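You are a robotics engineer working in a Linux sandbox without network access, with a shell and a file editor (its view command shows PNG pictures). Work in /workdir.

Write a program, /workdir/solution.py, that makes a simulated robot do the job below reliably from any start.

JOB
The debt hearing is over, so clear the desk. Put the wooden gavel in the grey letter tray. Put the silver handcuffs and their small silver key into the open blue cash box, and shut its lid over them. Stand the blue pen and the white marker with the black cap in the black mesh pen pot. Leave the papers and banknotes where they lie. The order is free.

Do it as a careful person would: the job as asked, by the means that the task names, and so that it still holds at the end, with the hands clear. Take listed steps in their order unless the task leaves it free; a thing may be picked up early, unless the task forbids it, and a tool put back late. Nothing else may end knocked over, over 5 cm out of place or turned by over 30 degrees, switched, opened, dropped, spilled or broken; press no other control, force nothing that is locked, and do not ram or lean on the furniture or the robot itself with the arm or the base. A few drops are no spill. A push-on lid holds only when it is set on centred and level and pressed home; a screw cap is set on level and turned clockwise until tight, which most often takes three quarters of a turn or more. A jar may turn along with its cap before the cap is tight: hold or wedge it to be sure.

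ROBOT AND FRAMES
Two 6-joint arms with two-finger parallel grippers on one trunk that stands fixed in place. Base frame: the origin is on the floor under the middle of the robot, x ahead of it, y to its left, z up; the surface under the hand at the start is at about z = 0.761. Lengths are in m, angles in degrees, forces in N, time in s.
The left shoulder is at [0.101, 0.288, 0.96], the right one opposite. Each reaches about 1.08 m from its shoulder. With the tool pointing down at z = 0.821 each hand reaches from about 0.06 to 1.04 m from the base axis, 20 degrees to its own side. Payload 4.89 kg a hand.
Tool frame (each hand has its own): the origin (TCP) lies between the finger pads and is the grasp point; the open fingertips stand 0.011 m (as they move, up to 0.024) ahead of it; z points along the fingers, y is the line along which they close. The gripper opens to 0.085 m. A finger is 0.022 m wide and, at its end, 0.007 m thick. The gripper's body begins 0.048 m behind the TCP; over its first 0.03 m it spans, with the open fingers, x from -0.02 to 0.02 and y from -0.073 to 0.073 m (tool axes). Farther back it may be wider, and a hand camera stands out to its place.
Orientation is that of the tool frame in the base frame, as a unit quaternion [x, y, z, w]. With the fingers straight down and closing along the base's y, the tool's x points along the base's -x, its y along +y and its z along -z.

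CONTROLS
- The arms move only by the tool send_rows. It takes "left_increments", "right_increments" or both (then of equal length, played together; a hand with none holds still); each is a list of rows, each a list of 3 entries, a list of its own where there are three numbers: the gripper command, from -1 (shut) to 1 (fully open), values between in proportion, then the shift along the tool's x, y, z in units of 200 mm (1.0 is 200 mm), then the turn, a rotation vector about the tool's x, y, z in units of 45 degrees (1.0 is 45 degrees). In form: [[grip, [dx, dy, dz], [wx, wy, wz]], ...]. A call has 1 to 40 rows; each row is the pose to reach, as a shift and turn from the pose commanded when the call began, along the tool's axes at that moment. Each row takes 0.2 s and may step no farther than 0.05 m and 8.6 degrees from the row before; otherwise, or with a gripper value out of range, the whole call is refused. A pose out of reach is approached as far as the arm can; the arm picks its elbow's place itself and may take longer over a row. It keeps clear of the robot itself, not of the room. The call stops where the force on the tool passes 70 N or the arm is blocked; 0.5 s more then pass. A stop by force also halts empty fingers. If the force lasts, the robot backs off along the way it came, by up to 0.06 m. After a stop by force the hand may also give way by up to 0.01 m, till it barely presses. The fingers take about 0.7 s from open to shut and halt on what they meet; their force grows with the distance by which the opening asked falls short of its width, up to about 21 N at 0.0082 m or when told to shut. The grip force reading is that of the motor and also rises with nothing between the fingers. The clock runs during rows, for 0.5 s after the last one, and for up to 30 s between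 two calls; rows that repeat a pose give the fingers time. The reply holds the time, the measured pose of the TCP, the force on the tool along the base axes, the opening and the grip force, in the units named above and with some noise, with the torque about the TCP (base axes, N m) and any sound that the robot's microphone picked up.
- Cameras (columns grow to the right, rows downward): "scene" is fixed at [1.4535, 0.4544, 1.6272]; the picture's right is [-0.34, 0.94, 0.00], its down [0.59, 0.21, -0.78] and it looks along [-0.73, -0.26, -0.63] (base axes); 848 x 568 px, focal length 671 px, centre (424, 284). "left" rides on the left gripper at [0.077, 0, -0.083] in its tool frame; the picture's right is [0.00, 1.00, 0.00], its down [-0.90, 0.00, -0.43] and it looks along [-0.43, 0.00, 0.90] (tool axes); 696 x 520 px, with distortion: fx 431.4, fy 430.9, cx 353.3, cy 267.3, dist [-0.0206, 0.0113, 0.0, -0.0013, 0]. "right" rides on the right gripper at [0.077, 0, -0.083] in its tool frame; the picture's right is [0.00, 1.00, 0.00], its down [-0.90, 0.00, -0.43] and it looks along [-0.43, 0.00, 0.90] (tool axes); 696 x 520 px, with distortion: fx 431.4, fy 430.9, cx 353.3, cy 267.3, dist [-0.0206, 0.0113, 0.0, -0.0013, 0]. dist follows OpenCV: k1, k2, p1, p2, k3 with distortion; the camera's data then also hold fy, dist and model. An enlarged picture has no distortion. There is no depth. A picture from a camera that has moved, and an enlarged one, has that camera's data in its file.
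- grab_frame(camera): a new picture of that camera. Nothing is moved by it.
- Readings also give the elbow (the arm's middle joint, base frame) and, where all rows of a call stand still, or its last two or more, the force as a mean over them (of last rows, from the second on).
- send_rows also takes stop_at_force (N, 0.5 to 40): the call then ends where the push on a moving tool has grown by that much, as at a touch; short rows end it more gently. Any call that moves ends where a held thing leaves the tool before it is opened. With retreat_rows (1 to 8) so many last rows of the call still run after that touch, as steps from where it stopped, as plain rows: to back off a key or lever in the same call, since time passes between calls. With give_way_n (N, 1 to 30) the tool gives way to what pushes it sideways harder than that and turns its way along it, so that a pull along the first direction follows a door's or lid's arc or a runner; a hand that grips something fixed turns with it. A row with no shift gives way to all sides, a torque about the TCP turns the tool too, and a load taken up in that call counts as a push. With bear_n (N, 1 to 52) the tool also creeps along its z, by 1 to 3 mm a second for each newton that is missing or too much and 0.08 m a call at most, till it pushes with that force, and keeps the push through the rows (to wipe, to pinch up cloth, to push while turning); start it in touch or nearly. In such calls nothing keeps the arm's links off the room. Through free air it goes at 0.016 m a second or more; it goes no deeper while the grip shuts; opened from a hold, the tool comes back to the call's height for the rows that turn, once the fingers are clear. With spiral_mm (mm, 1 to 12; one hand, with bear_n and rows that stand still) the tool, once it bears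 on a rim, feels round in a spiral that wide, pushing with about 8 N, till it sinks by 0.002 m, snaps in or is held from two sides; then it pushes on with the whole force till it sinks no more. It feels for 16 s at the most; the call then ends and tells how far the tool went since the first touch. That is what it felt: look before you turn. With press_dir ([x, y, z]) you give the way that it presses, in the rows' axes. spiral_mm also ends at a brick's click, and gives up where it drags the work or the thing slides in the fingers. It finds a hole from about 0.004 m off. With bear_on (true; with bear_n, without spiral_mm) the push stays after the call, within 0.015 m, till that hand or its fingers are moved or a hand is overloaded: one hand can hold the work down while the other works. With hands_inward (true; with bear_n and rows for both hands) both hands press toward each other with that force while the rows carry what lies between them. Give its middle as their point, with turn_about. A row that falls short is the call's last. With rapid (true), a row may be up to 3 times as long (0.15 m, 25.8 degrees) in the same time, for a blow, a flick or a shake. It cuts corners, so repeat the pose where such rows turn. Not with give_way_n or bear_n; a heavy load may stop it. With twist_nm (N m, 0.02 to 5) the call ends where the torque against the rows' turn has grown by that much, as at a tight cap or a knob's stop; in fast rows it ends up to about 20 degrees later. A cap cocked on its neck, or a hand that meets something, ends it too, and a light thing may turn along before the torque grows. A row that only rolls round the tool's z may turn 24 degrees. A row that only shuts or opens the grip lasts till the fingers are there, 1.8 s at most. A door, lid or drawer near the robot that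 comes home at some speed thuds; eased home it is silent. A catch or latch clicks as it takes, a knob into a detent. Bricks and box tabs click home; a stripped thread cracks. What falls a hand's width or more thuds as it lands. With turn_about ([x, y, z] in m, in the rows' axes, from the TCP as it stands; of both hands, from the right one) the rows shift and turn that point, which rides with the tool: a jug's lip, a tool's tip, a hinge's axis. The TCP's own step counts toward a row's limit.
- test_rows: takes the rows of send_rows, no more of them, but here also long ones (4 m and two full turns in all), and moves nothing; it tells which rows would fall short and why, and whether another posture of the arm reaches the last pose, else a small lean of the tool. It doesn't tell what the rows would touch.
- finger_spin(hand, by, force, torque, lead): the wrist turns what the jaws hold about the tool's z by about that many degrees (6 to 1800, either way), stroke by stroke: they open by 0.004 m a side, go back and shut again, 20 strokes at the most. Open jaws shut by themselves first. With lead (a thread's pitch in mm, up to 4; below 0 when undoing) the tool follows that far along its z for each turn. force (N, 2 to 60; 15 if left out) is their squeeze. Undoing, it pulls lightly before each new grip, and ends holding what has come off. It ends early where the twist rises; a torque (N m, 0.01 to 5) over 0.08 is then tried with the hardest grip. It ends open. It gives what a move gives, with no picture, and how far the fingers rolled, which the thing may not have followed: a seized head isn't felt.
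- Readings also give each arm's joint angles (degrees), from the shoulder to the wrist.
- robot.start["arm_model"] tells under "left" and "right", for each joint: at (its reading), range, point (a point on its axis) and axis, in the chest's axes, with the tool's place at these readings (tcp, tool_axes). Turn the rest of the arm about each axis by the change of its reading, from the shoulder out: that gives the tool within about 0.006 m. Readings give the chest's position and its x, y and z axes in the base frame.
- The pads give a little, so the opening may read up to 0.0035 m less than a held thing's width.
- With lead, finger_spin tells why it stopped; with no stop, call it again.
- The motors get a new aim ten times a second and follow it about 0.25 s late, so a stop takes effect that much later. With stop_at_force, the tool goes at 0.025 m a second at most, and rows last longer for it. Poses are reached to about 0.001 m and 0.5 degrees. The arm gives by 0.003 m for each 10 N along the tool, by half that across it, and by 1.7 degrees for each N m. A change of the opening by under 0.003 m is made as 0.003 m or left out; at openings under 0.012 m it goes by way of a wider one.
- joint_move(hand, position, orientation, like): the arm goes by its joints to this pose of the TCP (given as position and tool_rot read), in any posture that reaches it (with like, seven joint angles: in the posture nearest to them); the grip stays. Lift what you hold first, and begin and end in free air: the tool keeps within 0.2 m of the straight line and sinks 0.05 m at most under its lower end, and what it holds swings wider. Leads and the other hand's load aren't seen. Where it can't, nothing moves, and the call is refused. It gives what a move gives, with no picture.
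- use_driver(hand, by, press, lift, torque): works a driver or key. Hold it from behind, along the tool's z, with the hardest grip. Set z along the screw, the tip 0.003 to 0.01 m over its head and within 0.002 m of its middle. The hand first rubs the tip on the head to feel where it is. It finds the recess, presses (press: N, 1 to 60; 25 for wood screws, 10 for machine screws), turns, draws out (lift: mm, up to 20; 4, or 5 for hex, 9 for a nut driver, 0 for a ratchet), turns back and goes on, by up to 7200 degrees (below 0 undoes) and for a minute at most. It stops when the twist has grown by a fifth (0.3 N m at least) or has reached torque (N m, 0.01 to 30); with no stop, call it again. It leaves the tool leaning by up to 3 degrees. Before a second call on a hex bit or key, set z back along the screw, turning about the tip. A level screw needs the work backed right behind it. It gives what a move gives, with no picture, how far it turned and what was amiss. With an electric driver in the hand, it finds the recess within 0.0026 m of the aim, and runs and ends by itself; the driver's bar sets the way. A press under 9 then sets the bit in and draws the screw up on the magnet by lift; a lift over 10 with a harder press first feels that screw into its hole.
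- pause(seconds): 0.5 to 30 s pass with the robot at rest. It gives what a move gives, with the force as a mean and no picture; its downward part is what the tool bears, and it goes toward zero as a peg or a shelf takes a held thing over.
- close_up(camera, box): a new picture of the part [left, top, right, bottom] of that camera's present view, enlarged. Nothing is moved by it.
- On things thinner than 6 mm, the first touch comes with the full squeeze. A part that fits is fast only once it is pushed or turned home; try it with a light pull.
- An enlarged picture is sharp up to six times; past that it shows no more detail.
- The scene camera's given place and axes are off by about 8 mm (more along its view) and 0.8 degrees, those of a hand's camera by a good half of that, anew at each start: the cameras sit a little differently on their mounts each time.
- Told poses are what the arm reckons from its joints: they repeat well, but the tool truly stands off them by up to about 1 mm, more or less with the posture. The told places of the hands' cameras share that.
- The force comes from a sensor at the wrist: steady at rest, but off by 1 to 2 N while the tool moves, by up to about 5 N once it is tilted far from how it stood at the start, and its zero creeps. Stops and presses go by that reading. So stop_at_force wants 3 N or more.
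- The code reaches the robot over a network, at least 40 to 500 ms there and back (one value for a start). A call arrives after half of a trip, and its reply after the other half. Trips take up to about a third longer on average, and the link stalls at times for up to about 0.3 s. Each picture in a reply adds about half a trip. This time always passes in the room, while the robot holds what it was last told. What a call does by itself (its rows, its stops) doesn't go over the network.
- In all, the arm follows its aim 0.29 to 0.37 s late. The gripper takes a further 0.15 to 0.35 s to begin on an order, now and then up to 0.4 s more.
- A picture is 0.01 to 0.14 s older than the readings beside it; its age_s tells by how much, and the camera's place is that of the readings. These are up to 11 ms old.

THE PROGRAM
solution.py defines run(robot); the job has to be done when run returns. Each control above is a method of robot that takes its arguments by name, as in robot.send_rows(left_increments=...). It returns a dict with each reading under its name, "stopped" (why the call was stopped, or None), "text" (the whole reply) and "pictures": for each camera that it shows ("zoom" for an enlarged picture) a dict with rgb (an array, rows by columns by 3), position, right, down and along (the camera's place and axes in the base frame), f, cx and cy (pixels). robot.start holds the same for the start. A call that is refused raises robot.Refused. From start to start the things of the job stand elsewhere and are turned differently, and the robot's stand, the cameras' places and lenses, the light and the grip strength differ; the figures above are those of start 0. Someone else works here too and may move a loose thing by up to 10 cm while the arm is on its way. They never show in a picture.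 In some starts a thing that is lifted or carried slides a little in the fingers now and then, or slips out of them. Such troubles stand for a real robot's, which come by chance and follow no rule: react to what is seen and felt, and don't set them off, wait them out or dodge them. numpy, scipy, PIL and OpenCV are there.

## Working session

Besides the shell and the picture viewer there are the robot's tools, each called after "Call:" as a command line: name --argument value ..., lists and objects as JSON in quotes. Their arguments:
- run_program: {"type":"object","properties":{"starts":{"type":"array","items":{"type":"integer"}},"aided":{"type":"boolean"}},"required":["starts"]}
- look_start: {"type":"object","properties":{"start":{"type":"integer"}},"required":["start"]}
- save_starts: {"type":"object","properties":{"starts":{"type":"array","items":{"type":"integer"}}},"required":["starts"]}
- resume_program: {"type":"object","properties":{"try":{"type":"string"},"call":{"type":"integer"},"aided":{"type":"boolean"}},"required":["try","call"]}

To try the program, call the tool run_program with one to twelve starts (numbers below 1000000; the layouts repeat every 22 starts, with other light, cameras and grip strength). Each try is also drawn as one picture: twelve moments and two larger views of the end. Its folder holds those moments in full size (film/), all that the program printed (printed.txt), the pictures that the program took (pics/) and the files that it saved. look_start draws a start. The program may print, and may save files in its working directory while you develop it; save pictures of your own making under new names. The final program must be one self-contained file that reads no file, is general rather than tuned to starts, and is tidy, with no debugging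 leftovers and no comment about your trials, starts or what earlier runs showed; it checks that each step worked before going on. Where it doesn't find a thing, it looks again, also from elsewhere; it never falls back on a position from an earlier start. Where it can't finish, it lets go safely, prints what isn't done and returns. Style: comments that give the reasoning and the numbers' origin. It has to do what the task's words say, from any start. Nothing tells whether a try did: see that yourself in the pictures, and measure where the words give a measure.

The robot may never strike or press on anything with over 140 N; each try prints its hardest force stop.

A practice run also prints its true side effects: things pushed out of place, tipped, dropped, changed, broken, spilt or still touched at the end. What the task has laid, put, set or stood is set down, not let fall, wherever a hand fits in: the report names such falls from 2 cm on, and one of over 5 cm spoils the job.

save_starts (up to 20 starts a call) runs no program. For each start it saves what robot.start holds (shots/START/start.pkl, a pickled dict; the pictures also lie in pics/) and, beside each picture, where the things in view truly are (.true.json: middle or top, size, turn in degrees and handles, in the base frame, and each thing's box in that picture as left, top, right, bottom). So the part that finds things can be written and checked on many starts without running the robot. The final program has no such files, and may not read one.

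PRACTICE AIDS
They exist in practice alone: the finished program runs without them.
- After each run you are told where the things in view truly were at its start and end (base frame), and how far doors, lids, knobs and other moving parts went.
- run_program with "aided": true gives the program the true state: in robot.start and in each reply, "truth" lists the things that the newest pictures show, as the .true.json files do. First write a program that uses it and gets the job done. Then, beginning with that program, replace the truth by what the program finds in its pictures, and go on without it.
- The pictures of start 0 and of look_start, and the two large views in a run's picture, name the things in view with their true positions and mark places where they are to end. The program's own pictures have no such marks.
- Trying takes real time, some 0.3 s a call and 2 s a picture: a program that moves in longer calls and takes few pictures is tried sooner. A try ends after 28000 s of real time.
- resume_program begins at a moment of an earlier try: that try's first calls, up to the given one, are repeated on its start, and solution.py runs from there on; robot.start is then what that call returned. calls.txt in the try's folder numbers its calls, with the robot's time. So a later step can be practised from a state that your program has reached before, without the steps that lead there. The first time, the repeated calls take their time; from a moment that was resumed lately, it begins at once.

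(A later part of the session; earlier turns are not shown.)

```bash
cd /workdir && cat dev/p1_arm.py
```

```text
import collections
import itertools

import cv2
import numpy as np
from scipy import ndimage, optimize
from scipy.spatial.transform import Rotation

X, Y, Z = np.eye(3)
SIDE = {"left": 1, "right": -1}
OTHER = {"left": "right", "right": "left"}


class Setback(Exception):
    """A step did not work out; the message says what was seen or felt."""


# ---------------------------------------------------------------------------
# Poses: 4 x 4 matrices; lengths in m, angles in degrees
# ---------------------------------------------------------------------------

def unit(v):
    v = np.asarray(v, float)
    return v / np.maximum(np.linalg.norm(v, axis=-1, keepdims=True), 1e-12)


def frame(axes, origin):
    pose = np.eye(4)
    pose[:3, :3], pose[:3, 3] = axes, origin
    return pose


def shift(x=0.0, y=0.0, z=0.0):
    return frame(np.eye(3), (x, y, z))


def turn(axis, degrees):
    return frame(cv2.Rodrigues(unit(axis) * np.radians(degrees))[0], 0.0)


def inverse(pose):
    return frame(pose[:3, :3].T, -pose[:3, :3].T @ pose[:3, 3])


def carry(pose, points):
    """Points given in the frame `pose`, as seen from outside it."""
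    return np.asarray(points, float) @ pose[:3, :3].T + pose[:3, 3]


def heading(v):
    return float(np.degrees(np.arctan2(v[1], v[0])))


def wrap(degrees, period=360.0):
    return (degrees + period / 2) % period - period / 2


def apart(a, b):
    """Distance and angle between two poses."""
    cosine = (np.trace(a[:3, :3].T @ b[:3, :3]) - 1) / 2
    return np.linalg.norm(a[:3, 3] - b[:3, 3]), np.degrees(np.arccos(np.clip(cosine, -1, 1)))


def blend(a, b, share):
    step = Rotation.from_matrix(a[:3, :3].T @ b[:3, :3]).as_rotvec() * share
    return frame(a[:3, :3] @ cv2.Rodrigues(step)[0], a[:3, 3] + share * (b[:3, 3] - a[:3, 3]))


def lean_of(pose):
    """How far the fingers point away from straight down."""
    return np.degrees(np.arccos(np.clip(-pose[..., 2, 2], -1, 1)))


DOWN = turn(Y, 180)  # fingers down, closing along y, camera on the -x side


# ---------------------------------------------------------------------------
# Arm and hand model
# ---------------------------------------------------------------------------

# Link lengths and the sideways offset of the wrist, worked out from the joint
# axes in robot.start["arm_model"]. The two arms mirror each other.
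SHOULDER = np.array([0.06, 0.42, 0.96])
UPPER_ARM, FOREARM, WRIST_OFFSET, WRIST_LINK, WRIST_TO_TCP = 0.425, 0.392, 0.134, 0.100, 0.242
FULL_OPENING = 0.085
# Camera on the hand, from the data sheet; its axes are picture right, down, along.
CAMERA = shift(0.077, 0, -0.083) @ turn(Y, -25.5) @ turn(Z, 90)


def shoulder(hand):
    return SHOULDER * (1, SIDE[hand], 1)


def tip_reach(opening):
    """How far the fingertips stand ahead of the TCP. They swing on an arc whose
    0.057 m radius gives the data sheet's 0.011 m when open and 0.024 m when shut."""
    return np.sqrt(0.057 ** 2 - (opening / 2 - 0.0055) ** 2) - 0.0325


def posture(hand, poses):
    """Inverse kinematics for the elbow-up posture that the arms start in.

    Gives for each pose the angles (swing, shoulder, elbow, pitch of the wrist
    link, sideways bend, roll), whether they are comfortably within the joints'
    ranges, and balls (x, y, z, radius) that cover the arm.
    """
    poses = np.reshape(poses, (-1, 4, 4))
    side, base = SIDE[hand], shoulder(hand)
    tool_x, tool_z = poses[:, :3, 0], poses[:, :3, 2]
    wrist = poses[:, :3, 3] - WRIST_TO_TCP * tool_z - base
    spread = np.maximum(np.hypot(wrist[:, 0], wrist[:, 1]), WRIST_OFFSET)
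    swing = np.arctan2(wrist[:, 1], wrist[:, 0]) + side * np.arcsin(WRIST_OFFSET / spread)
    out = np.stack([np.cos(swing), np.sin(swing), 0 * swing], 1)
    across = np.cross(Z, out)
    link = unit(np.cross(tool_z, across))
    pitch = wrap(np.degrees(np.arctan2((link * out).sum(1), link[:, 2])) - 90) + 90
    bend = np.degrees(np.arcsin(np.clip((tool_z * across).sum(1), -1, 1)))
    roll = np.degrees(np.arctan2((np.cross(tool_x, link) * tool_z).sum(1), -(link * tool_x).sum(1)))
    knuckle = wrist - WRIST_LINK * link
    far, high = (knuckle * out).sum(1), knuckle[:, 2]
    cosine = (far ** 2 + high ** 2 - UPPER_ARM ** 2 - FOREARM ** 2) / (2 * UPPER_ARM * FOREARM)
    fold = np.arccos(np.clip(cosine, -1, 1))
    tip = np.arctan2(far, high) - np.arctan2(FOREARM * np.sin(fold), UPPER_ARM + FOREARM * np.cos(fold))
    angles = np.stack([*np.degrees([swing, tip, fold]), pitch, bend, roll], 1)

    # Besides the joints' ends, these bounds keep off the stretched elbow and the
    # straight wrist (both singular) and keep the hand from folding onto the forearm.
    first_wrist_joint = 90 + angles[:, 1] + angles[:, 2] - pitch
    good = ((angles[:, 2] > 14) & (angles[:, 2] < 156) & (angles[:, 1] > -50) & (spread > 0.2)
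            & (np.abs(bend) < 62) & (np.abs(roll) < 171) & (np.abs(angles[:, 0]) < 100)
            & (first_wrist_joint > -30) & (first_wrist_joint < 188))

    elbow = UPPER_ARM * (np.sin(tip)[:, None] * out + np.cos(tip)[:, None] * Z)
    inward = -side * WRIST_OFFSET * across
    links = [(inward + 0.3 * elbow, inward + elbow, 5, 0.07), (elbow, knuckle - inward, 8, 0.052),
             (knuckle - 1.2 * inward, knuckle, 4, 0.052), (knuckle - 0.025 * link, wrist, 3, 0.052),
             (wrist - 0.025 * tool_z, wrist + 0.09 * tool_z, 4, 0.05)]
    balls = [np.c_[base + a + share * (b - a), np.full(len(poses), radius)]
             for a, b, count, radius in links for share in np.linspace(0, 1, count)]
    return angles, good, np.stack(balls, 1)


def tool_axes(angles):
    swing, _, _, pitch, bend, roll = angles
    return (turn(Z, swing) @ turn(Y, pitch - 90) @ turn(X, bend) @ DOWN @ turn(Z, roll))[:3, :3]


def hand_balls(opening):
    """Balls in the tool frame that cover fingers, knuckles, body and camera."""
    half, tip = opening / 2, tip_reach(opening)
    balls = [(0, 0, -0.07, 0.026), (0, 0, -0.112, 0.042),
             (0.05, 0, -0.105, 0.022), (0.082, 0, -0.094, 0.03), (-0.048, 0, -0.105, 0.026)]
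    for side in (-1, 1):
        balls += [(0, side * (half + 0.002), tip - 0.013, 0.010),
                  (0, side * (half + 0.006), tip - 0.03, 0.013),
                  (0, side * (half + 0.014), tip - 0.052, 0.019),
                  (0, side * (half / 2 + 0.032), -0.066, 0.022),
                  (0, side * 0.042, -0.092, 0.024)]
    return np.array(balls)


def glide(hand, start, end):
    """Poses along a straight line. The wrist's angles are what is blended, so the
    hand turns the way that its joints allow, which may be the long way round."""
    first, last = posture(hand, [start, end])[0]
    count = int(max(apart(start, end)[0] / 0.025, np.abs(last - first).max() / 6)) + 1
    return [frame(tool_axes(first + share * (last - first)),
                  start[:3, 3] + share * (end[:3, 3] - start[:3, 3]))
            for share in np.arange(1, count) / count] + [end]


class Room:
    """What the arms keep clear of: the desk top and named blocks standing on it."""

    def __init__(self, desk):
        self.desk = desk
        self.blocks = {}  # name: [(pose of the middle, half sizes), ...]

    def gap(self, balls, skip=(), desk=True):
        """Smallest gap for each set of balls (the last two axes of `balls`)."""
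        gaps = balls[..., 2] - self.desk if desk else np.full(balls.shape[:-1], 1.0)
        for name, blocks in self.blocks.items():
            for pose, half in blocks if name not in skip else ():
                over = np.abs(carry(inverse(pose), balls[..., :3])) - half
                gaps = np.minimum(gaps, np.linalg.norm(np.maximum(over, 0), axis=-1))
        return (gaps - balls[..., 3]).min(-1)

    def clearance(self, hand, poses, opening, load=None, skip=()):
        """Free room round arm, hand and load at each pose; -1 where out of reach.
        Fingers and load are meant to come down to the desk, so it counts for neither."""
        poses = np.reshape(poses, (-1, 4, 4))
        _, good, arm = posture(hand, poses)
        local = hand_balls(opening)
        bulky = np.flatnonzero(local[:, 3] > 0.015)
        if load is not None:
            local = np.vstack([local, load])
        moved = np.einsum("nij,kj->nki", poses[:, :3, :3], local[:, :3]) + poses[:, None, :3, 3]
        tool = np.dstack([moved, np.tile(local[:, 3], (len(poses), 1))])
        gaps = np.minimum.reduce([self.gap(arm) - 0.01,  # the arm's covers are only estimated
                                  self.gap(tool, skip, desk=False),
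                                  (tool[:, bulky, 2] - tool[:, bulky, 3]).min(1) - self.desk])
        return np.where(good, gaps, -1.0)

    def route(self, hand, start, end, opening, load=None, skip=()):
        """The lowest clear way: up, across and down. Low, so that a thing that slips
        has little way to fall. None if there is no way."""
        ends = self.clearance(hand, [start, end], opening, load, skip)
        if ends[1] <= -1:
            return None
        lowest = min(start[2, 3], end[2, 3])
        for margin in (0.03, 0.012):
            for height in np.arange(lowest, max(lowest, self.desk + 0.56) + 0.01, 0.04):
                stops = [start, raised(hand, start, height), raised(hand, end, height), end]
                path = np.array([p for a, b in zip(stops, stops[1:]) for p in glide(hand, a, b)])
                # Near its ends the way may be as tight as the ends themselves are.
                needed = np.full(len(path), margin)
                for pose, gap in zip((start, end), ends):
                    way = np.linalg.norm(path[:, :2, 3] - pose[:2, 3], axis=1)
                    needed = np.minimum(needed, np.where(way < 0.03, gap - 0.004, 0.2 * way))
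                if (self.clearance(hand, path, opening, load, skip) >= needed).all():
                    return list(path)
        return None


def raised(hand, pose, height):
    """The pose lifted to a height, drawn toward the shoulder as far as reach demands."""
    if height <= pose[2, 3]:
        return pose
    inward = unit((shoulder(hand) - pose[:3, 3]) * (1, 1, 0))
    options = [shift(*(inward * pull + Z * (height - pose[2, 3]))) @ pose
               for pull in np.arange(0, 0.25, 0.01)]
    return options[int(np.argmax(posture(hand, options)[1]))]


# ---------------------------------------------------------------------------
# Driving the arms
# ---------------------------------------------------------------------------

class Arms:
    """Turns lists of poses into rows and keeps the latest readings."""

    ROW_TIME, MOST_ROWS = 0.2, 40
    FAST = 0.22  # m/s; a row may step 0.05 m, that is 0.25 m/s
    METRES_PER_DEGREE = 0.05 / 8.6  # the two row limits, to weigh turns against shifts

    def __init__(self, robot):
        self.robot = robot
        self.readings = robot.start
        self.asked = {hand: self.opening(hand) for hand in SIDE}

    def pose(self, hand):
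        axes = Rotation.from_quat(self.readings[hand + "_tool_rot"]).as_matrix()
        return frame(axes, self.readings[hand + "_position"])

    def opening(self, hand):
        return min(self.readings[hand + "_gripper_width"], FULL_OPENING)

    def rest(self, seconds=0.5):
        self.readings = self.robot.pause(seconds=seconds)

    def force(self, hand):
        """Mean force on the tool at rest, in base axes."""
        self.rest()
        return np.array(self.readings.get(hand + "_mean force", self.readings[hand + "_ft_force"]))

    def rows(self, hand, poses):
        grip = float(np.clip(2 * self.asked[hand] / FULL_OPENING - 1, -1, 1))
        steps = [inverse(self.pose(hand)) @ pose for pose in poses]
        return {hand + "_increments": [
            [grip, (step[:3, 3] / 0.2).tolist(),
             (Rotation.from_matrix(step[:3, :3]).as_rotvec(degrees=True) / 45).tolist()]
            for step in steps]}

    def send(self, hand, poses, **options):
        """Play one pose a row. Gives the reason if the robot stopped on the way."""
        for first in range(0, len(poses), self.MOST_ROWS):
            rows = self.rows(hand, poses[first:first + self.MOST_ROWS])
            self.readings = self.robot.send_rows(**rows, **options)
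            if self.readings["stopped"]:
                return self.readings["stopped"]
        return None

    def follow(self, hand, path, speed=FAST, **options):
        """Move along the path, easing in and out so that nothing held is flung."""
        path = [self.pose(hand), *path]
        steps = [max(way, angle * self.METRES_PER_DEGREE, 1e-6)
                 for way, angle in map(apart, path, path[1:])]
        marks = np.r_[0, np.cumsum(steps)]
        ramp = 3 if speed > 0.06 else 1
        count = int(marks[-1] / (speed * self.ROW_TIME)) + ramp
        pace = np.minimum(np.minimum(np.arange(count), np.arange(count)[::-1]) + 1, ramp)
        places = np.interp(np.cumsum(pace) / pace.sum() * marks[-1], marks, np.arange(len(path)))
        legs = np.minimum(places.astype(int), len(path) - 2)
        poses = [blend(path[leg], path[leg + 1], place - leg) for leg, place in zip(legs, places)]
        return self.send(hand, poses, **options)

    def reaches(self, hand, path):
        """Ask the robot, which also knows its own body, whether it can follow the path."""
        picks = np.unique(np.linspace(0, len(path) - 1, 16).astype(int))
        reply = self.robot.test_rows(**self.rows(hand, [path[i] for i in picks]))
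        return "fall short" not in reply["text"]

    def grip(self, hand, opening):
        self.asked[hand] = opening
        return self.send(hand, [self.pose(hand)] * 2)
```

```bash
cd /workdir && cat dev/p2a_view.py dev/p2b_find.py
```

```text
# ---------------------------------------------------------------------------
# Pictures and the calibration of the hand cameras
# ---------------------------------------------------------------------------

class Grid:
    """A raster over the desk: columns run along x, rows along y."""

    def __init__(self, low, high, step):
        self.low, self.step = np.asarray(low[:2], float), step
        columns, rows = np.ceil((np.asarray(high[:2]) - self.low) / step).astype(int) + 1
        self.shape = (int(rows), int(columns))

    def place(self, column, row):
        return self.low + self.step * np.stack([column, row], -1)


class View:
    """A picture from a hand's camera, with what is needed to measure in it."""

    def __init__(self, hand, picture, opening, mounts):
        self.hand, self.mounts, self.rgb = hand, mounts, picture["rgb"]
        axes = np.column_stack([picture[axis] for axis in ("right", "down", "along")])
        self.told = frame(axes, picture["position"])
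        self.focal = np.array([picture["f"], picture.get("fy", picture["f"])])
        self.centre = np.array([picture["cx"], picture["cy"]])
        self.lens = np.array([[self.focal[0], 0, self.centre[0]],
                              [0, self.focal[1], self.centre[1]], [0, 0, 1]])
        if "dist" in picture:
            maps = cv2.initUndistortRectifyMap(self.lens, np.asarray(picture["dist"], float), None,
                                               self.lens, self.rgb.shape[1::-1], cv2.CV_32FC1)
            self.rgb = cv2.remap(self.rgb, *maps, cv2.INTER_CUBIC, borderMode=cv2.BORDER_REPLICATE)
        self.clear = self.without_fingers(opening)

    @property
    def pose(self):
        return self.told @ self.mounts[self.hand]

    def without_fingers(self, opening):
        """1 where the picture shows the room, 0 where it shows the hand itself."""
        clear = np.ones(self.rgb.shape[:2], np.uint8)
        half, tip = opening / 2, tip_reach(opening)
        # Cross-sections of a finger from tip to knuckle: half width, inner y, outer y, z.
        cuts = [(0.011, half, half + 0.008, tip), (0.011, half, half + 0.013, tip - 0.018),
                (0.011, half, half + 0.015, tip - 0.04), (0.015, half, half + 0.02, tip - 0.043),
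                (0.015, half - 0.002, half + 0.035, tip - 0.05),
                (0.015, half / 2, half / 2 + 0.052, -0.06)]
        into_camera = inverse(CAMERA @ self.mounts[self.hand])
        for side, pair in itertools.product((-1, 1), zip(cuts, cuts[1:])):
            corners = [(x, side * y, z) for wide, inner, outer, z in pair
                       for x in (-wide, wide) for y in (inner, outer)]
            local = carry(into_camera, corners)
            pixels = local[:, :2] / local[:, 2:] * self.focal + self.centre
            cv2.fillConvexPoly(clear, cv2.convexHull(pixels.astype(np.int32)), 0)
        # Until the mount is calibrated the fingers may be 5 mm, some 20 pixels, elsewhere.
        rim = 41 if np.array_equal(self.mounts[self.hand], np.eye(4)) else 11
        return cv2.erode(clear, np.ones((rim, rim), np.uint8))

    def project(self, points):
        local = carry(inverse(self.pose), points)
        return local[..., :2] / np.maximum(local[..., 2:], 1e-3) * self.focal + self.centre

    def sample(self, image, points):
        """The image's values where the points appear; 0 outside the picture."""
        pixels = self.project(points).astype(np.float32)
        flat = pixels.reshape(-1, pixels.shape[-2], 2)
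        values = cv2.remap(image, flat, None, cv2.INTER_LINEAR)
        return values.reshape(pixels.shape[:-1] + image.shape[2:])

    def pixel_size(self, point):
        return np.linalg.norm(point - self.pose[:3, 3]) / self.focal[0]

    def flatten(self, grid, height):
        """The picture laid onto the level plane at this height, as if seen from straight
        above, and for each cell the side of a picture pixel there (inf where unseen)."""
        plane = np.array([[grid.step, 0, grid.low[0]], [0, grid.step, grid.low[1]],
                          [0, 0, height], [0, 0, 1]])
        warp = self.lens @ (inverse(self.pose) @ plane)[:3]
        drop = self.pose[2, 3] - height
        shrink = grid.step * self.focal[0] / max(drop, 0.05)
        source = self.rgb.astype(np.float32)
        if shrink > 1.3:  # else the wood's grain would alias into false edges
            source = cv2.GaussianBlur(source, (0, 0), 0.35 * shrink)
        size, mode = grid.shape[::-1], cv2.INTER_LINEAR | cv2.WARP_INVERSE_MAP
        rgb = cv2.warpPerspective(source, warp, size, flags=mode, borderMode=cv2.BORDER_REPLICATE)
        seen = cv2.warpPerspective(self.clear, warp, size, flags=mode)
        rows, columns = np.ogrid[:grid.shape[0], :grid.shape[1]]
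        depth = (warp[2, 0] * columns + warp[2, 1] * rows + warp[2, 2]).astype(np.float32)
        seen = (cv2.erode(seen, np.ones((3, 3), np.uint8)) > 0) & (depth > 0.03) & (depth < 2 * drop)
        return rgb, np.where(seen, depth / np.float32(self.focal[0]), np.float32(np.inf))


def blur(image, sigma):
    return cv2.GaussianBlur(image, (0, 0), sigma)


def tie_points(views, desk):
    """Patches of the desk's grain and print that two views have in common: the views'
    numbers, where each puts the patch, and a 2 x 2 weight (along the grain a patch
    is placed far less surely than across it)."""
    grid = Grid(DESK_LOW, DESK_HIGH, 0.00125)
    half, reach = 18, 20  # cells; 25 mm covers the cameras' told errors and the desk's height
    textures, usable = [], []
    for view in views:
        rgb, size = view.flatten(grid, desk)
        light = np.log(rgb.mean(2) + 20)
        textures.append(np.clip(blur(light, 0.8) - blur(light, 3), -0.06, 0.06))
        seen = ((size < 0.002) & (blur(rgb.mean(2), 5) > 15)).astype(np.uint8)
        usable.append(cv2.erode(seen, np.ones((2 * half + 9,) * 2, np.uint8)))
    ties, edge = [], half + reach
    for first, second in itertools.combinations(range(len(views)), 2):
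        both = (usable[first] & usable[second])[edge:-edge:32, edge:-edge:32]
        for row, column in np.argwhere(both) * 32 + edge:
            patch = textures[first][row - half:row + half + 1, column - half:column + half + 1]
            area = textures[second][row - edge:row + edge + 1, column - edge:column + edge + 1]
            match = cv2.matchTemplate(area, patch, cv2.TM_CCOEFF_NORMED)
            _, best, _, (u, v) = cv2.minMaxLoc(match[1:-1, 1:-1])
            top = match[v:v + 3, u:u + 3]
            twist = (top[0, 2] + top[2, 0] - top[0, 0] - top[2, 2]) / 4
            sharpness = np.array([[2 * best - top[1, 0] - top[1, 2], twist],
                                  [twist, 2 * best - top[0, 1] - top[2, 1]]])
            if best < 0.6 or np.linalg.eigvalsh(sharpness)[0] < 0.003:
                continue
            slope = np.array([top[1, 2] - top[1, 0], top[2, 1] - top[0, 1]]) / 2
            offset = np.array([u, v]) + 1 - reach + np.linalg.solve(sharpness, slope)
            place = grid.place(column, row)
            ties.append((first, second, place, place + offset * grid.step,
                         np.linalg.cholesky(sharpness).T))
    return ties


def calibrate(views, mounts, desk):
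    """Find how each camera really sits on its hand, and the desk's height, by making all
    views agree on where the desk's patches lie. Sets `mounts` and gives the height."""
    ties = tie_points(views, desk)
    if len(ties) < 60:
        raise Setback("too little of the desk was seen to calibrate the cameras")
    first, second, here, there, weights = map(np.array, zip(*ties))
    told = np.array([view.told for view in views])
    hand_of = np.array([list(SIDE).index(view.hand) for view in views])
    rays = [np.array([carry(inverse(views[i].pose), [*place, desk]) for i, place in zip(which, places)])
            for which, places in ((first, here), (second, there))]

    def unpack(values):
        # The unknowns are in units of their told spread: 4 mm, 0.5 degrees, 2 cm.
        return ([frame(cv2.Rodrigues(np.radians(0.5 * part[3:]))[0], 0.004 * part[:3])
                 for part in (values[:6], values[6:12])], desk + 0.02 * values[12])

    def misfits(values):
        corrections, height = unpack(values)
        poses = told @ np.array(corrections)[hand_of]
        spots = []
        for which, ray in zip((first, second), rays):
            way, eye = np.einsum("nij,nj->ni", poses[which, :3, :3], ray), poses[which, :3, 3]
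            spots.append((eye + way * (height - eye[:, 2:]) / way[:, 2:])[:, :2])
        return np.einsum("nij,nj->ni", weights, spots[0] - spots[1]) * 1000

    # Patches on things that stand above the desk do not fit; they are weighed out step by step.
    values, trust = np.zeros(13), np.ones((len(ties), 1))
    for scale in (4, 2, 1, 0.5, 0.25, 0.15, 0.1, 0.1):
        trust = 1 / (1 + (misfits(values) ** 2).sum(1, keepdims=True) / scale ** 2) / scale
        values = optimize.least_squares(lambda v: np.r_[(misfits(v) * trust).ravel(), v], values).x
    corrections, height = unpack(values)
    mounts.update(zip(SIDE, corrections))
    return height


# ---------------------------------------------------------------------------
# Finding things
#
# Shadows here are pitch black and steel looks dark or bright with the angle, so
# no single picture can be trusted. Each thing is a set of marks at known heights
# ("an edge runs here", "this spot is blue"). The views are laid onto the plane of
# each height and averaged; only what truly is at that height lines up.
# ---------------------------------------------------------------------------

def ramp(values, zero, one):
    return np.clip((values - zero) / (one - zero), 0, 1)


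def warmth(rgb):
    """Red against blue: wood 0.25 to 0.55, paper and glare 0.15, steel 0, blue paint below -0.2."""
    return (rgb[..., 0] - rgb[..., 2]) / (rgb[..., 0] + rgb[..., 2] + 16)


def edge_cue(rgb):
    """Edges as complex numbers: strength up to 1 and twice the angle across the edge, so that
    dark on bright equals bright on dark. Half strength is 5 % a cell, above the wood's grain."""
    light = blur(np.log(rgb + 25), 0.6)
    along_x, along_y = (cv2.Sobel(light, cv2.CV_32F, *order, scale=1 / 8) for order in ((1, 0), (0, 1)))
    mean = np.full((1, 3), 1 / 3)
    xx, yy, xy = (blur(cv2.transform(product, mean), 0.6)
                  for product in (along_x ** 2, along_y ** 2, along_x * along_y))
    return (xx - yy + 2j * xy) / (xx + yy + 0.05 ** 2)


CUES = {
    "edge": edge_cue,
    "blue": lambda rgb: ramp(warmth(rgb), -0.06, -0.2),
    "wood": lambda rgb: ramp(warmth(rgb), 0.1, 0.24),
    "grey": lambda rgb: ramp(np.abs(warmth(rgb)), 0.2, 0.1) * ramp(rgb[..., 1], 8, 25),
    "white": lambda rgb: ramp(np.abs(warmth(rgb)), 0.22, 0.12) * ramp(rgb[..., 2], 35, 90),
    "dark": lambda rgb: ramp(rgb[..., 1], 75, 30),
    "brass": lambda rgb: (ramp((rgb[..., 1] - rgb[..., 2]) / (rgb[..., 0] + 16), 0.36, 0.48)
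                          * ramp(rgb[..., 0] - rgb[..., 1], 3, 12)),
}


def trace(corners, spacing):
    """Evenly spaced points on a line through the corners, and the line's direction at each."""
    corners = np.asarray(corners, float) @ (1, 1j)
    marks = np.r_[0, np.cumsum(np.abs(np.diff(corners)))]
    count = max(1, round(marks[-1] / spacing))
    places = (np.arange(count) + 0.5) / count * marks[-1]
    return np.interp(places, marks, corners), np.angle(np.diff(corners))[np.searchsorted(marks, places) - 1]


def arc(x, y, radius, start=0, end=360):
    angles = np.radians(np.linspace(start, end, 73))
    return np.c_[x + radius * np.cos(angles), y + radius * np.sin(angles)]


def oblong(x, y):
    return [(-x, y), (-x, -y), (x, -y), (x, y), (-x, y)]


def mirrored(line):
    return [line, np.multiply(line, (1, -1))]


class Shape:
    """How a thing looks from above. A part is (cue, height, weight, lines); the positive
    weights add up to 1, the score of a perfect match. `step` is the cell of the first search
    and `least` the score from which a match counts."""

    def __init__(self, step, least, parts):
        self.step, self.least, self.marks = step, least, []
        for cue, height, weight, lines in parts:
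            points, angles = map(np.concatenate, zip(*(trace(line, 3 * step) for line in lines)))
            weights = np.full(len(points), weight / len(points), complex)
            self.marks.append((cue, height, points, weights * (-np.exp(2j * angles) if cue == "edge" else 1)))
        self.radius = max(np.abs(points).max() for _, _, points, _ in self.marks)

    def turned(self, yaw):
        spin = np.exp(1j * np.radians(yaw))
        for cue, height, points, weights in self.marks:
            yield cue, height, points * spin, np.conj(weights * spin ** 2 if cue == "edge" else weights)

    def evidence(self, views, grid, level):
        """The views' mean for each cue and height, and under "seen" where any view reached.
        Near views count for more, and black shadow for next to nothing."""
        maps = {}
        for height in {mark[1] for mark in self.marks}:
            cues = {cue for cue, at, _, _ in self.marks if at == height}
            total, sums = np.zeros(grid.shape, np.float32), dict.fromkeys(cues, 0)
            for view in views:
                rgb, size = view.flatten(grid, level + height)
                if np.isfinite(size).any():
                    lit = cv2.dilate(cv2.max(rgb[..., 0], rgb[..., 2]), np.ones((9, 9), np.uint8))
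                    weight = (0.001 / size) ** 2 * (0.02 + ramp(lit, 10, 50))
                    total += weight
                    for cue in cues:
                        sums[cue] = sums[cue] + weight * CUES[cue](rgb)
            maps.update({(cue, height): sums[cue] / (total + 0.02) for cue in cues})
            maps["seen", height] = total / (total + 0.02)
        return maps

    def candidates(self, views, level, low, high, count):
        """The best few rough places (x, y, yaw), from trying every cell and turn."""
        pad = int(self.radius / self.step) + 2
        grid = Grid(np.subtract(low, pad * self.step), np.add(high, pad * self.step), self.step)
        planes = {key: (np.float32(image.real), np.float32(image.imag))
                  for key, image in self.evidence(views, grid, level).items()}
        rows, columns = np.subtract(grid.shape, 2 * pad)
        yaws = np.linspace(0, 360, 2 * int(1.1 * self.radius / self.step), endpoint=False)
        best, best_yaw = np.full((rows, columns), -1, np.float32), np.zeros((rows, columns))
        for yaw in yaws:
            score = np.zeros((rows, columns), np.float32)
            for cue, height, points, weights in self.turned(yaw):
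                for point, weight in zip(np.round(points / self.step) + pad * (1 + 1j), weights):
                    u, v = int(point.real), int(point.imag)
                    for plane, factor in zip(planes[cue, height], (weight.real, -weight.imag)):
                        if factor:
                            cv2.scaleAdd(plane[v:v + rows, u:u + columns], factor, score, score)
            best_yaw[score > best] = yaw
            best = np.maximum(best, score)
        places = []
        for _ in range(count):
            _, top, _, (u, v) = cv2.minMaxLoc(best)
            if top > 0.05:
                places.append((*grid.place(u + pad, v + pad), best_yaw[v, u]))
            cv2.circle(best, (u, v), pad // 3, -1, cv2.FILLED)
        return places

    def refine(self, views, level, place):
        """Polish a rough place on cells half the size."""
        span = self.radius + 8 * self.step
        grid = Grid(np.subtract(place[:2], span), np.add(place[:2], span), 0.55 * self.step)
        maps = self.evidence(views, grid, level)

        def tally(x, y, yaw, seen=False):
            total = 0.0
            for cue, height, points, weights in self.turned(yaw):
                cells = (points + complex(x - grid.low[0], y - grid.low[1])) / grid.step
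                if seen:
                    cue, weights = "seen", np.abs(weights) if cue == "edge" else np.maximum(weights.real, 0)
                total += (ndimage.map_coordinates(maps[cue, height], [cells.imag, cells.real], order=1)
                          @ weights).real
            return total

        scale = np.array([1, 1, np.degrees(1 / self.radius)]) * self.step
        fit = optimize.minimize(lambda v: -tally(*(place + v * scale)), np.zeros(3), method="Nelder-Mead",
                                options={"initial_simplex": np.vstack([-np.ones(3) / 2, np.eye(3)]),
                                         "xatol": 0.05, "fatol": 1e-3})
        x, y, yaw = place + fit.x * scale
        # What is hidden is not held against a match, as long as most of it is in sight.
        return Match(shift(x, y, level) @ turn(Z, yaw), -fit.fun / max(tally(x, y, yaw, seen=True), 0.7))

    def find(self, views, level, near=None, within=0.14, count=3):
        """Matches, best first, on the whole desk or round a point."""
        low, high = (DESK_LOW, DESK_HIGH) if near is None else (near[:2] - within, near[:2] + within)
        matches = sorted((self.refine(views, level, np.array(place))
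                          for place in self.candidates(views, level, low, high, count)),
                         key=lambda match: -match.score)
        return [match for i, match in enumerate(matches) if match.score >= self.least
                and all(apart(match.pose, better.pose)[0] > self.radius / 4 for better in matches[:i])]


Match = collections.namedtuple("Match", "pose score")

# All sizes were measured in calibrated, flattened pictures. A thing's frame lies on
# the desk under its middle, with x along its length.
BOX_HALF, BOX_RIM, BOX_FLOOR, BOX_TOP = (0.125, 0.084), 0.053, 0.007, 0.082
HINGE, LID_REACH, LID_THICKNESS, LID_OPEN = shift(0, 0.086, 0.054), 0.173, 0.028, 105.0
TRAY_HALF, TRAY_RIM, TRAY_FLOOR = (0.165, 0.1175), 0.065, 0.004
POT_RADIUS, POT_RIM, POT_FLOOR = 0.04, 0.098, 0.007
GAVEL_HEAD = -0.119  # x of the head's middle; the handle ends at 0.141
KEY_RING = 0.012  # x of the middle of the key's ring

SHAPES = {
    "cash box": Shape(0.005, 0, [
        ("edge", BOX_RIM, 0.35, [oblong(*BOX_HALF)]),
        ("blue", BOX_RIM, 0.3, [oblong(0.118, 0.077)]),
        ("blue", BOX_RIM, -0.2, [oblong(0.137, 0.096)[:4]]),
        # The open lid leans back behind the +y side.
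        ("blue", 0.14, 0.1, [[(-0.115, 0.12), (0.115, 0.12)]]),
        ("blue", 0.216, 0.15, [[(-0.115, 0.142), (0.115, 0.142)]]),
        ("edge", 0.216, 0.1, [[(-0.115, 0.13), (0.115, 0.13)]])]),
    "letter tray": Shape(0.005, 0, [
        ("edge", TRAY_RIM, 0.5, mirrored([(-0.164, 0.09), (-0.164, 0.117), (0.164, 0.117), (0.164, 0)])),
        ("edge", 0.02, 0.1, [[(-0.163, -0.08), (-0.163, 0.08)]]),  # the low front
        ("grey", 0.02, 0.4, [oblong(0.145, 0.095), oblong(0.08, 0.04)]),
        ("grey", 0.02, -0.3, [oblong(0.2, 0.15)])]),
    "pen pot": Shape(0.0025, 0, [
        ("edge", POT_RIM - 0.001, 0.55, [arc(0, 0, 0.0392)]),
        ("edge", 0.004, 0.3, [arc(0, 0, 0.039)]),
        ("grey", 0.004, 0.15, [arc(0, 0, 0.027)])]),
    "pen": Shape(0.002, 0, [
        ("edge", 0.005, 0.4, mirrored([(-0.06, 0.005), (0.055, 0.005), (0.068, 0.002)])),
        ("blue", 0.005, 0.6, [[(-0.061, 0), (0.023, 0)]]),
        ("blue", 0.005, -0.3, [[(0.024, 0), (0.054, 0)], [(-0.074, 0), (-0.062, 0)]]),
        ("blue", 0.005, -0.5, mirrored([(-0.06, 0.011), (0.02, 0.011)])),
        ("wood", 0.005, -0.2, [[(0.025, 0), (0.06, 0)]])]),
    "marker": Shape(0.0025, 0, [
        ("edge", 0.009, 0.35, [oblong(0.067, 0.009)]),
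        ("white", 0.009, 0.45, [[(-0.056, 0), (0.015, 0)]]),
        ("dark", 0.009, 0.2, [[(0.025, 0), (0.066, 0)]]),
        ("wood", 0.009, -0.2, [[(0.025, 0), (0.066, 0)], [(-0.066, 0), (-0.058, 0)]]),
        ("white", 0.009, -0.25, mirrored([(-0.056, 0.016), (0.015, 0.016)]))]),
    "key": Shape(0.001, 0, [
        ("edge", 0.002, 0.65, [arc(KEY_RING, 0, 0.007, -160, 160)]),
        ("edge", 0.002, 0.35, [[(-0.02, 0), (0.004, 0)]]),
        ("edge", 0.002, -0.25, mirrored([(-0.013, 0.007), (-0.001, 0.007)]))]),
    # One of the two cuffs, about the middle of its ring, with the lock toward +x.
    "cuff": Shape(0.002, 0, [
        ("edge", 0.006, 0.45, [arc(0, 0, 0.031, 45, 315)]),
        ("edge", 0.006, 0.35, [arc(0, 0, 0.022)]),
        ("edge", 0.006, 0.2, mirrored([(0.028, 0.018), (0.05, 0.014), (0.05, 0.004)]))]),
    # Head upright, the handle sloping down from its middle.
    "gavel": Shape(0.003, 0, [
        ("edge", 0.066, 0.15, [arc(GAVEL_HEAD + 0.003, 0, 0.02)]),
        ("brass", 0.033, 0.1, [arc(GAVEL_HEAD, 0, 0.021)]),
        ("edge", 0.033, 0.15, mirrored([(-0.095, 0.005), (-0.04, 0.005)])),
        ("edge", 0.024, 0.2, mirrored([(-0.04, 0.005), (0.04, 0.008)])),
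        ("edge", 0.015, 0.15, mirrored([(0.04, 0.008), (0.125, 0.011)])),
        ("dark", 0.033, 0.05, [[(-0.095, 0), (-0.04, 0)]]),
        ("dark", 0.024, 0.1, [[(-0.04, 0), (0.04, 0)]]),
        ("dark", 0.015, 0.1, [[(0.04, 0), (0.138, 0)]]),
        ("dark", 0.024, -0.15, mirrored([(-0.07, 0.015), (0.04, 0.017)]))]),
}
```

```bash
cd /workdir && cat dev/lib.py dev/t_cal.py dev/t_find.py dev/x_common.py dev/x4.py dev/table.py dev/mont.py dev/showlog.py; ls runs/006_start3 runs/006_start3/pics
```

```text
import sys,glob,pickle,time,os
sys.path.insert(0,'/workdir/dev')
from mont import mont
DESK_LOW,DESK_HIGH=(.17,-.95),(1.2,.85)
for f in ('p1_arm','p2a_view','p2b_find'):
    if os.path.exists(f'/workdir/dev/{f}.py'): exec(compile(open(f'/workdir/dev/{f}.py').read(),f'/workdir/dev/{f}.py','exec'))
def load_old(run):
    L=pickle.load(open(run+'/log.pkl','rb')); mounts={h:np.eye(4) for h in SIDE}
    V=[View(l['hand'],l['pic'],.085 if l['tag']=='start' else 0,mounts) for l in L if l['hand']!='scene']
    return V,mounts,L[-1]['truth'],L
from lib import *
for run in sorted(glob.glob('/workdir/runs/006*')):
    V,m,T,L=load_old(run); t=time.time(); n=len(tie_points(V,.76)); z=calibrate(V,m,.76)
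    pickle.dump((m,z),open(run+'/cal.pkl','wb'))
    print(run[-8:],n,'dz %.1f'%((z-T['cash box']['foot_top_z'][0])*1000),[( (m[h][:3,3]*1000).round(1).tolist(),Rotation.from_matrix(m[h][:3,:3]).as_rotvec(degrees=True).round(2).tolist()) for h in m],round(time.time()-t,1))
for v,l in zip(V,L): print(v.hand,((inverse(l['pose']@CAMERA)@v.told)[:3,3]*1000).round(1),apart(l['pose']@CAMERA,v.told)[1].round(2))
V=[View(l['hand'],l['pic'],.085 if l['tag']=='start' else 0,m) for l in L]
mont([(v.rgb[...,::-1]*.8+(1-v.clear[...,None])*np.array([0,50,0])).astype(np.uint8) for v in (V[0],V[1],V[4],V[8])],'/workdir/dev/m1.png',4,.6)
from lib import *
TN={'marker':'marker pen','key':'handcuff key','cuff':'handcuffs'}
def true_pose(T,n):
    t=T.get(TN.get(n,n))
    if n=='letter tray': t=dict(T['tray'],centre=T['tray']['top'])
    if t is None: return np.eye(4)
    P=shift(*t['centre'][:2],0)@turn(Z,t['yaw']+(90 if 'tray' in n else 0))
    return P
def err(m,P,n):
    Ps=[P@shift(-.011,0)@turn(Z,-31),P@shift(.098,.018)@turn(Z,-79)] if n=='cuff' else [P]
    E=min((inverse(p)@m.pose for p in Ps),key=lambda e:np.hypot(*e[:2,3]))
    if np.hypot(*E[:2,3])>.05: return '%.2f@(%.2f,%.2f)'%(m.score,*m.pose[:2,3])
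    return '%.2f[%.0f %.0f %.0f]'%(m.score,E[0,3]*1e3,E[1,3]*1e3,heading(E[:3,0]) if n!='pen pot' else 0)
if __name__=='__main__':
  D=[]
  for run in sorted(glob.glob('/workdir/runs/006*')):
    L=pickle.load(open(run+'/log.pkl','rb')); m,z=pickle.load(open(run+'/cal.pkl','rb'))
    D.append((run,[View(l['hand'],l['pic'],.085 if l['tag']=='start' else 0,m) for l in L],L[-1]['truth'],z))
  for n in sys.argv[1:] or SHAPES:
    print(n); t=time.time(); SHAPES[n].least=0
    for run,V,T,z in D:
        P=true_pose(T,n)
        print('  ',run[-2:],' '.join(err(m,P,n) for m in SHAPES[n].find(V,z,count=4)[:3 if n=='cuff' else 2]))
    print('time',(time.time()-t)/len(D))

import pickle,time
class Dev:
    def __init__(s,robot):
        s.r=robot; s.a=Arms(robot); s.truth={}; s.log=[]; s.note(robot.start)
        if 'left_position' not in robot.start: s.a.rest()
    def note(s,rep):
        for t in rep.get('truth',[]) or []: s.truth[t['name']]=t
        return rep
    def snap(s,h,tag,box=None):
        rep=s.note(s.r.grab_frame(camera=h) if box is None else s.r.close_up(camera=h,box=[int(b) for b in box]))
        pic=rep['pictures'][h if box is None else 'zoom']
        s.log.append(dict(tag=tag,hand=h,pic=pic,pose=s.a.pose(h) if h!='scene' else None,truth=dict(s.truth)))
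        pickle.dump(s.log,open('log.pkl','wb'))
        if h=='scene' and box is None: s.scene=pic
    def scene_at(s,p,tag,size=.25):
        if not hasattr(s,'scene'): s.scene=s.r.start['pictures'].get('scene') or s.r.grab_frame(camera='scene')['pictures']['scene']
        c=s.scene; d=np.array(p)-c['position']; z=d@c['along']; u=c['cx']+c['f']*(d@c['right'])/z; v=c['cy']+c['f']*(d@c['down'])/z; r=c['f']*size/z
        s.snap('scene',tag,[max(0,u-r),max(0,v-r*.67),min(848,u+r),min(568,v+r*.67)])
    def go(s,h,T,room,**k):
        path=room.route(h,s.a.pose(h),T,s.a.opening(h))
        if path is None: print('NO ROUTE',posture(h,T)[0].round(0),room.clearance(h,T,.085)); return False
        st=s.a.follow(h,path,**k)
        if st: print('stopped',st)
        return True
    def room(s):
        b=s.truth['cash box']; r=Room(b['foot_top_z'][0]); B=shift(*b['centre'][:2],r.desk)@turn(Z,b['yaw']); s.B=B
        r.blocks['box']=[(B@shift(z=.027),np.array([.125,.084,.027]))]
        r.blocks['lid']=[(B@shift(0,.086,.054)@turn(X,-105)@shift(0,-.088,.015),np.array([.125,.088,.017]))]
        if 'pen pot' in s.truth: r.blocks['pot']=[(shift(*s.truth['pen pot']['centre']),np.array([.04,.04,.049]))]
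        return r
def campose(at,dist,az,lean,spin=0):
    return shift(*at)@turn(Z,az)@turn(Y,-lean)@turn(Z,spin)@shift(z=dist)@DOWN@turn(Z,90)@inverse(CAMERA)
SURVEY=[(.40,.50,.52,0,0,30),(.42,.15,.52,-30,0,0),(.55,-.12,.5,-40,20,30),(.88,.03,.42,-25,20,120),(.78,.45,.48,0,10,90)]
def run(robot):
    d=Dev(robot); a=d.a; room=Room(.76); room.blocks['all']=[(shift(.6,0,.76),np.array([.4,1,.25]))]
    park=lambda h:shift(.3,.62*SIDE[h],1.17)@turn(Z,60*SIDE[h])@DOWN
    for h in SIDE: d.log.append(dict(tag='start',hand=h,pic=robot.start['pictures'][h],pose=a.pose(h),truth={}))
    for h,s in SIDE.items():
        d.go(OTHER[h],park(OTHER[h]),room); a.asked[h]=0
        for x,y,dist,az,lean,spin in SURVEY:
            if d.go(h,campose((x,y*s,.76),dist,az*s,lean,spin*s),room): a.rest(); d.snap(h,'survey')
import json,glob,pickle
import numpy as np
def truth(s):
    T={}
    for c in ('scene','left','right'):
        for t in json.load(open(f'/workdir/shots/{s}/pics/000_{c}.true.json'))['things']:
            T.setdefault(t['name'],t)
    return T
if __name__=='__main__':
  names=set()
  for s in range(40): names|=set(truth(s))
  for n in sorted(names):
    print(n)
    for s in range(26):
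        t=truth(s).get(n)
        print('  ',s,{k:v for k,v in t.items() if k not in('name','box')} if t else None)
import cv2,sys,numpy as np
def mont(files,out,cols=2,scale=1.0,labels=None):
    ims=[]
    for i,f in enumerate(files):
        im=cv2.imread(f) if isinstance(f,str) else f.copy()
        im=cv2.resize(im,None,fx=scale,fy=scale,interpolation=cv2.INTER_AREA if scale<1 else cv2.INTER_CUBIC)
        lab=labels[i] if labels else (f[-28:] if isinstance(f,str) else str(i))
        cv2.putText(im,lab,(4,16),0,0.5,(0,255,0),1)
        ims.append(im)
    h=max(i.shape[0] for i in ims);w=max(i.shape[1] for i in ims)
    rows=(len(ims)+cols-1)//cols
    M=np.zeros((rows*h,cols*w,3),np.uint8)
    for i,im in enumerate(ims):
        M[i//cols*h:i//cols*h+im.shape[0],i%cols*w:i%cols*w+im.shape[1]]=im
    cv2.imwrite(out,M)
if __name__=='__main__':
    mont(sys.argv[4:],sys.argv[1],int(sys.argv[2]),float(sys.argv[3]))
import pickle,sys,glob
sys.path.insert(0,'/workdir/dev')
from mont import *
run=sorted(glob.glob('/workdir/runs/'+sys.argv[1]+'*'))[-1]
L=pickle.load(open(run+'/log.pkl','rb'))
idx=eval(sys.argv[2]) if len(sys.argv)>2 else range(len(L))
L=[L[i] for i in idx if i<len(L)]
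mont([l['pic']['rgb'][...,::-1].copy() for l in L],'/workdir/dev/m1.png',int(sys.argv[3]) if len(sys.argv)>3 else 3,float(sys.argv[4]) if len(sys.argv)>4 else .75,[l['hand']+' '+l['tag'] for l in L])
runs/006_start3:
cal.pkl
calls.txt
film
film.png
log.pkl
pics
printed.txt
solution.py

runs/006_start3/pics:
000_left.json
000_left.png
000_right.json
000_right.png
000_scene.json
000_scene.png
003_left.json
003_left.png
007_left.json
007_left.png
011_left.json
011_left.png
015_left.json
015_left.png
018_right.json
018_right.png
022_right.json
022_right.png
026_right.json
026_right.png
030_right.json
030_right.png
```

```bash
cd /workdir && cat dev/x3.py; cat dev/t_ortho.py; python3 -c "
import json
print(json.dumps(json.load(open('shots/3/pics/000_scene.true.json')),indent=0)[:5000].replace('\n',' '))"
```

```text
def run(robot):
    d=Dev(robot); a=d.a; room=d.room(); B=d.B; h='left'; z=room.desk
    d.go('right',shift(.35,-.6,1.15)@turn(Z,-50)@DOWN,room)
    def touch(depth=.03,f=4,speed=.012):
        st=a.follow(h,[shift(z=-depth)@a.pose(h)],speed=speed,stop_at_force=f)
        print('touch',st,'|',a.pose(h)[2,3]-z,a.opening(h),tip_reach(a.opening(h)),a.readings[h+'_ft_force'])
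    def up(v,speed=.05): 
        st=a.follow(h,[shift(z=v)@a.pose(h)],speed=speed)
        if st: print('up stopped',st)
    d.go(h,shift(.62,.2,z+.04)@DOWN,room)
    for o in (.085,.07,.05,.03,.015,0):
        a.grip(h,o); touch(.035); up(.014)
    print(a.readings['text'])
    a.grip(h,.03)
    t=d.truth['handcuffs']; C=shift(*t['centre'][:2],z)@turn(Z,t['yaw'])@shift(.072,-.038)@turn(Z,-5)
    cands=[C@turn(Z,k)@turn(Y,l)@DOWN@shift(z=-.024) for l in (0,10,-10,20,-20) for k in (0,180)]
    G=[g for g in cands if posture(h,shift(z=.1)@g)[1][0]][0]
    d.go(h,shift(z=.02)@G,room); d.snap(h,'pre'); f0=a.force(h)
    touch(); up(.0015); a.grip(h,0); print('w',a.opening(h)); d.scene_at(C[:3,3],'grip',.15)
    up(.06); d.scene_at(C[:3,3]+Z*.03,'lift',.15)
    a.follow(h,[raised(h,a.pose(h),z+.2)],speed=.06); d.scene_at(C[:3,3]+Z*.1,'lift',.2); d.snap(h,'held'); print('w',a.opening(h),a.force(h)-f0)
    load=np.array([[0,0,.07,.04],[0,0,.12,.04]])
    P=B@shift(-.04,-.015,.2)@turn(Z,180)@DOWN
    print(a.follow(h,room.route(h,a.pose(h),P,.01,load),speed=.15)); d.scene_at(B[:3,3]+Z*.1,'over',.22)
    for x,hh in ((-.06,.16),(-.02,.13),(.02,.09),(.045,.05),(.05,.037)):
        print(a.follow(h,[B@shift(x,-.015,hh)@turn(Z,180)@DOWN],speed=.04,stop_at_force=6),a.force(h)-f0,a.opening(h)); d.scene_at(B[:3,3]+Z*.05,f'lay{hh}',.18)
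    a.grip(h,.03); up(.15); d.snap(h,'laid'); d.scene_at(B[:3,3]+Z*.05,'laid',.18)
    t=d.truth['handcuff key']; K=shift(*t['centre'][:2],z)@turn(Z,t['yaw'])
    G=min([K@turn(Z,k)@DOWN@shift(z=-.024) for k in (0,180)],key=lambda g:abs(posture(h,g)[0][0,5]))
    d.go(h,shift(z=.015)@G,room); a.grip(h,.035); touch(); up(.001); a.grip(h,0); print('key w',a.opening(h)); up(.05); d.snap(h,'key'); print('key w',a.opening(h))
    d.go(h,B@shift(.08,.0,.11)@turn(Z,180)@DOWN,room); up(-.07); touch(); a.grip(h,.03); up(.15); d.snap(h,'key laid')
    # lid
    a.grip(h,.07)
    H=B@shift(0,.086,.054)
    def lidpose(ang,k,end=55):
        edge=carry(H@turn(X,-ang),[0,-.173,0]); tilt=np.interp(ang,[6,105],[end,-5])
        R=(B@turn(X,tilt)@turn(Z,k)@DOWN)[:3,:3]; back=(B@turn(X,tilt))[:3,1]
        depth=np.interp(ang,[10,70],[.014,.026])
        return frame(R,edge+back*np.interp(ang,[90,105],[.035,.015])+R[:,2]*(depth-tip_reach(.07)))
    for k in (0,180):
        path=[lidpose(x,k) for x in np.linspace(105,7,30)]
        print(k,room.clearance(h,path,.07,skip=('lid','box')).round(3))
        if posture(h,path)[1].all(): break
    d.go(h,shift(z=.06)@path[0],room); a.follow(h,[path[0]],speed=.05); d.scene_at(B[:3,3]+Z*.15,'lid',.22)
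    for i in range(0,30,6):
        print(a.follow(h,path[i:i+6],speed=.06),a.force(h)); d.scene_at(a.pose(h)[:3,3],'lid',.15); print(np.linspace(105,7,30)[i+5],d.truth['cash box lid']['now'],d.truth['cash box']['centre'])
    a.follow(h,[shift(*(-B[:3,1]*.03))@path[-1]],speed=.015); print(a.readings.get('heard')); d.scene_at(a.pose(h)[:3,3],'lid',.15);print(d.truth['cash box lid']['now'])
    up(.08); a.grip(h,0); del room.blocks['lid']
    d.go(h,B@shift(0,-.06,.12)@turn(Z,k)@DOWN,room); touch(.03,4);print(a.readings.get('heard')); d.scene_at(a.pose(h)[:3,3],'lid',.15);print(d.truth['cash box lid']['now']); touch(.01,15); print(a.readings.get('heard')); up(.05)
from lib import *
def ortho(v,T,hx,hy,h,step):
    xs=np.arange(-hx,hx,step);ys=np.arange(-hy,hy,step)
    P=np.dstack([*np.meshgrid(xs,ys),np.full((len(ys),len(xs)),h)])
    P=carry(T,P); return v.sample(v.rgb,P).astype(float),v.sample(v.clear,P)
def ticks(im,hx,hy,step,d):
    im=im.astype(np.uint8)[...,::-1].copy()
    for x in np.arange(-int(hx/d),int(hx/d)+1):
        u=int(round((x*d+hx)/step))
        for y in np.arange(-int(hy/d),int(hy/d)+1):
            v=int(round((y*d+hy)/step)); cv2.circle(im,(u,v),1,(0,0,255) if x%5==0 and y%5==0 else (0,255,0),-1)
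    return im
if __name__=='__main__':
  D=[]
  for run in sorted(glob.glob('/workdir/runs/006*')):
    V,m,T,L=load_old(run); mm,z=pickle.load(open(run+'/cal.pkl','rb')); m.update(mm); D.append((V,T,z))
  out=[]
  for name,hx,hy,h,step,d in [('handcuffs',.15,.075,.007,.0004,.01),('pen',.075,.0375,.005,.0002,.01),('marker pen',.075,.0375,.009,.0002,.01),('handcuff key',.0375,.019,.002,.0001,.01),('gavel',.16,.08,.025,.00043,.01),('gavel',.16,.08,.069,.00043,.01),('cash box',.16,.11,.053,.00043,.01),('letter tray',.19,.13,.065,.0005,.01)]:
    S=0;N=0
    for V,T,z in D:
        if name not in T: continue
        t=T[name]; F=shift(*t['centre'][:2],z)@turn(Z,t['yaw']+(90 if 'tray' in name else 0))
        for v in V:
            a,b=ortho(v,F,hx,hy,h,step); w=b/v.pixel_size(F[:3,3])**4; S=S+a*w[...,None];N=N+w
    out.append(ticks(np.clip(S/(N[...,None]+1e-9)*1.2,0,255),hx,hy,step,d))
  mont(out,'m1.png',2,1)
{ "time_s": 0.0, "things": [ { "name": "gavel", "centre": [ 0.973, -0.026, 0.781 ], "size": [ 0.285, 0.046, 0.069 ], "yaw": -107.0, "tilt": 6, "foot_top_z": [ 0.731, 0.83 ], "box": [ 248, 358, 274, 448 ] }, { "name": "tray", "top": [ 0.518, -0.478, 0.761 ], "size": [ 0.22, 0.315 ], "yaw": -173.0 }, { "name": "handcuffs", "centre": [ 0.854, 0.042, 0.761 ], "size": [ 0.084, 0.06, 0.008 ], "yaw": -84.0, "tilt": 1, "foot_top_z": [ 0.756, 0.766 ], "box": [ 314, 387, 334, 416 ] }, { "name": "cash box", "centre": [ 0.429, 0.237, 0.783 ], "size": [ 0.25, 0.168, 0.053 ], "yaw": -48.0, "tilt": 0, "foot_top_z": [ 0.757, 0.81 ], "box": [ 471, 337, 594, 420 ] }, { "name": "cash box lid", "centre": [ 0.525, 0.325, 0.891 ], "handles": [ [ 0.53, 0.329, 0.977 ] ], "moves": "turns", "axis": [ -0.67, 0.74, 0.0 ], "pivot": [ 0.492, 0.295, 0.811 ], "now": 105.0, "shut_open": [ 0.0, 105.0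 ], "box": [ 464, 336, 591, 413 ] }, { "name": "pen", "centre": [ 0.848, -0.357, 0.762 ], "size": [ 0.142, 0.012, 0.01 ], "yaw": -145.0, "tilt": 0, "foot_top_z": [ 0.757, 0.767 ], "box": [ 241, 293, 273, 323 ] }, { "name": "pen pot", "centre": [ 0.343, -0.179, 0.806 ], "size": [ 0.08, 0.08, 0.098 ], "yaw": 119.0, "tilt": 0, "foot_top_z": [ 0.757, 0.855 ], "box": [ 446, 246, 478, 294 ] }, { "name": "marker pen", "centre": [ 0.808, -0.282, 0.766 ], "size": [ 0.135, 0.02, 0.018 ], "yaw": -172.0, "tilt": 0, "foot_top_z": [ 0.757, 0.775 ], "box": [ 258, 304, 308, 330 ] }, { "name": "letter tray", "centre": [ 0.518, -0.478, 0.789 ], "size": [ 0.235, 0.33, 0.065 ], "yaw": -173.0, "tilt": 0, "foot_top_z": [ 0.757, 0.822 ], "box": [ 287, 198, 419, 291 ] } ] }
```

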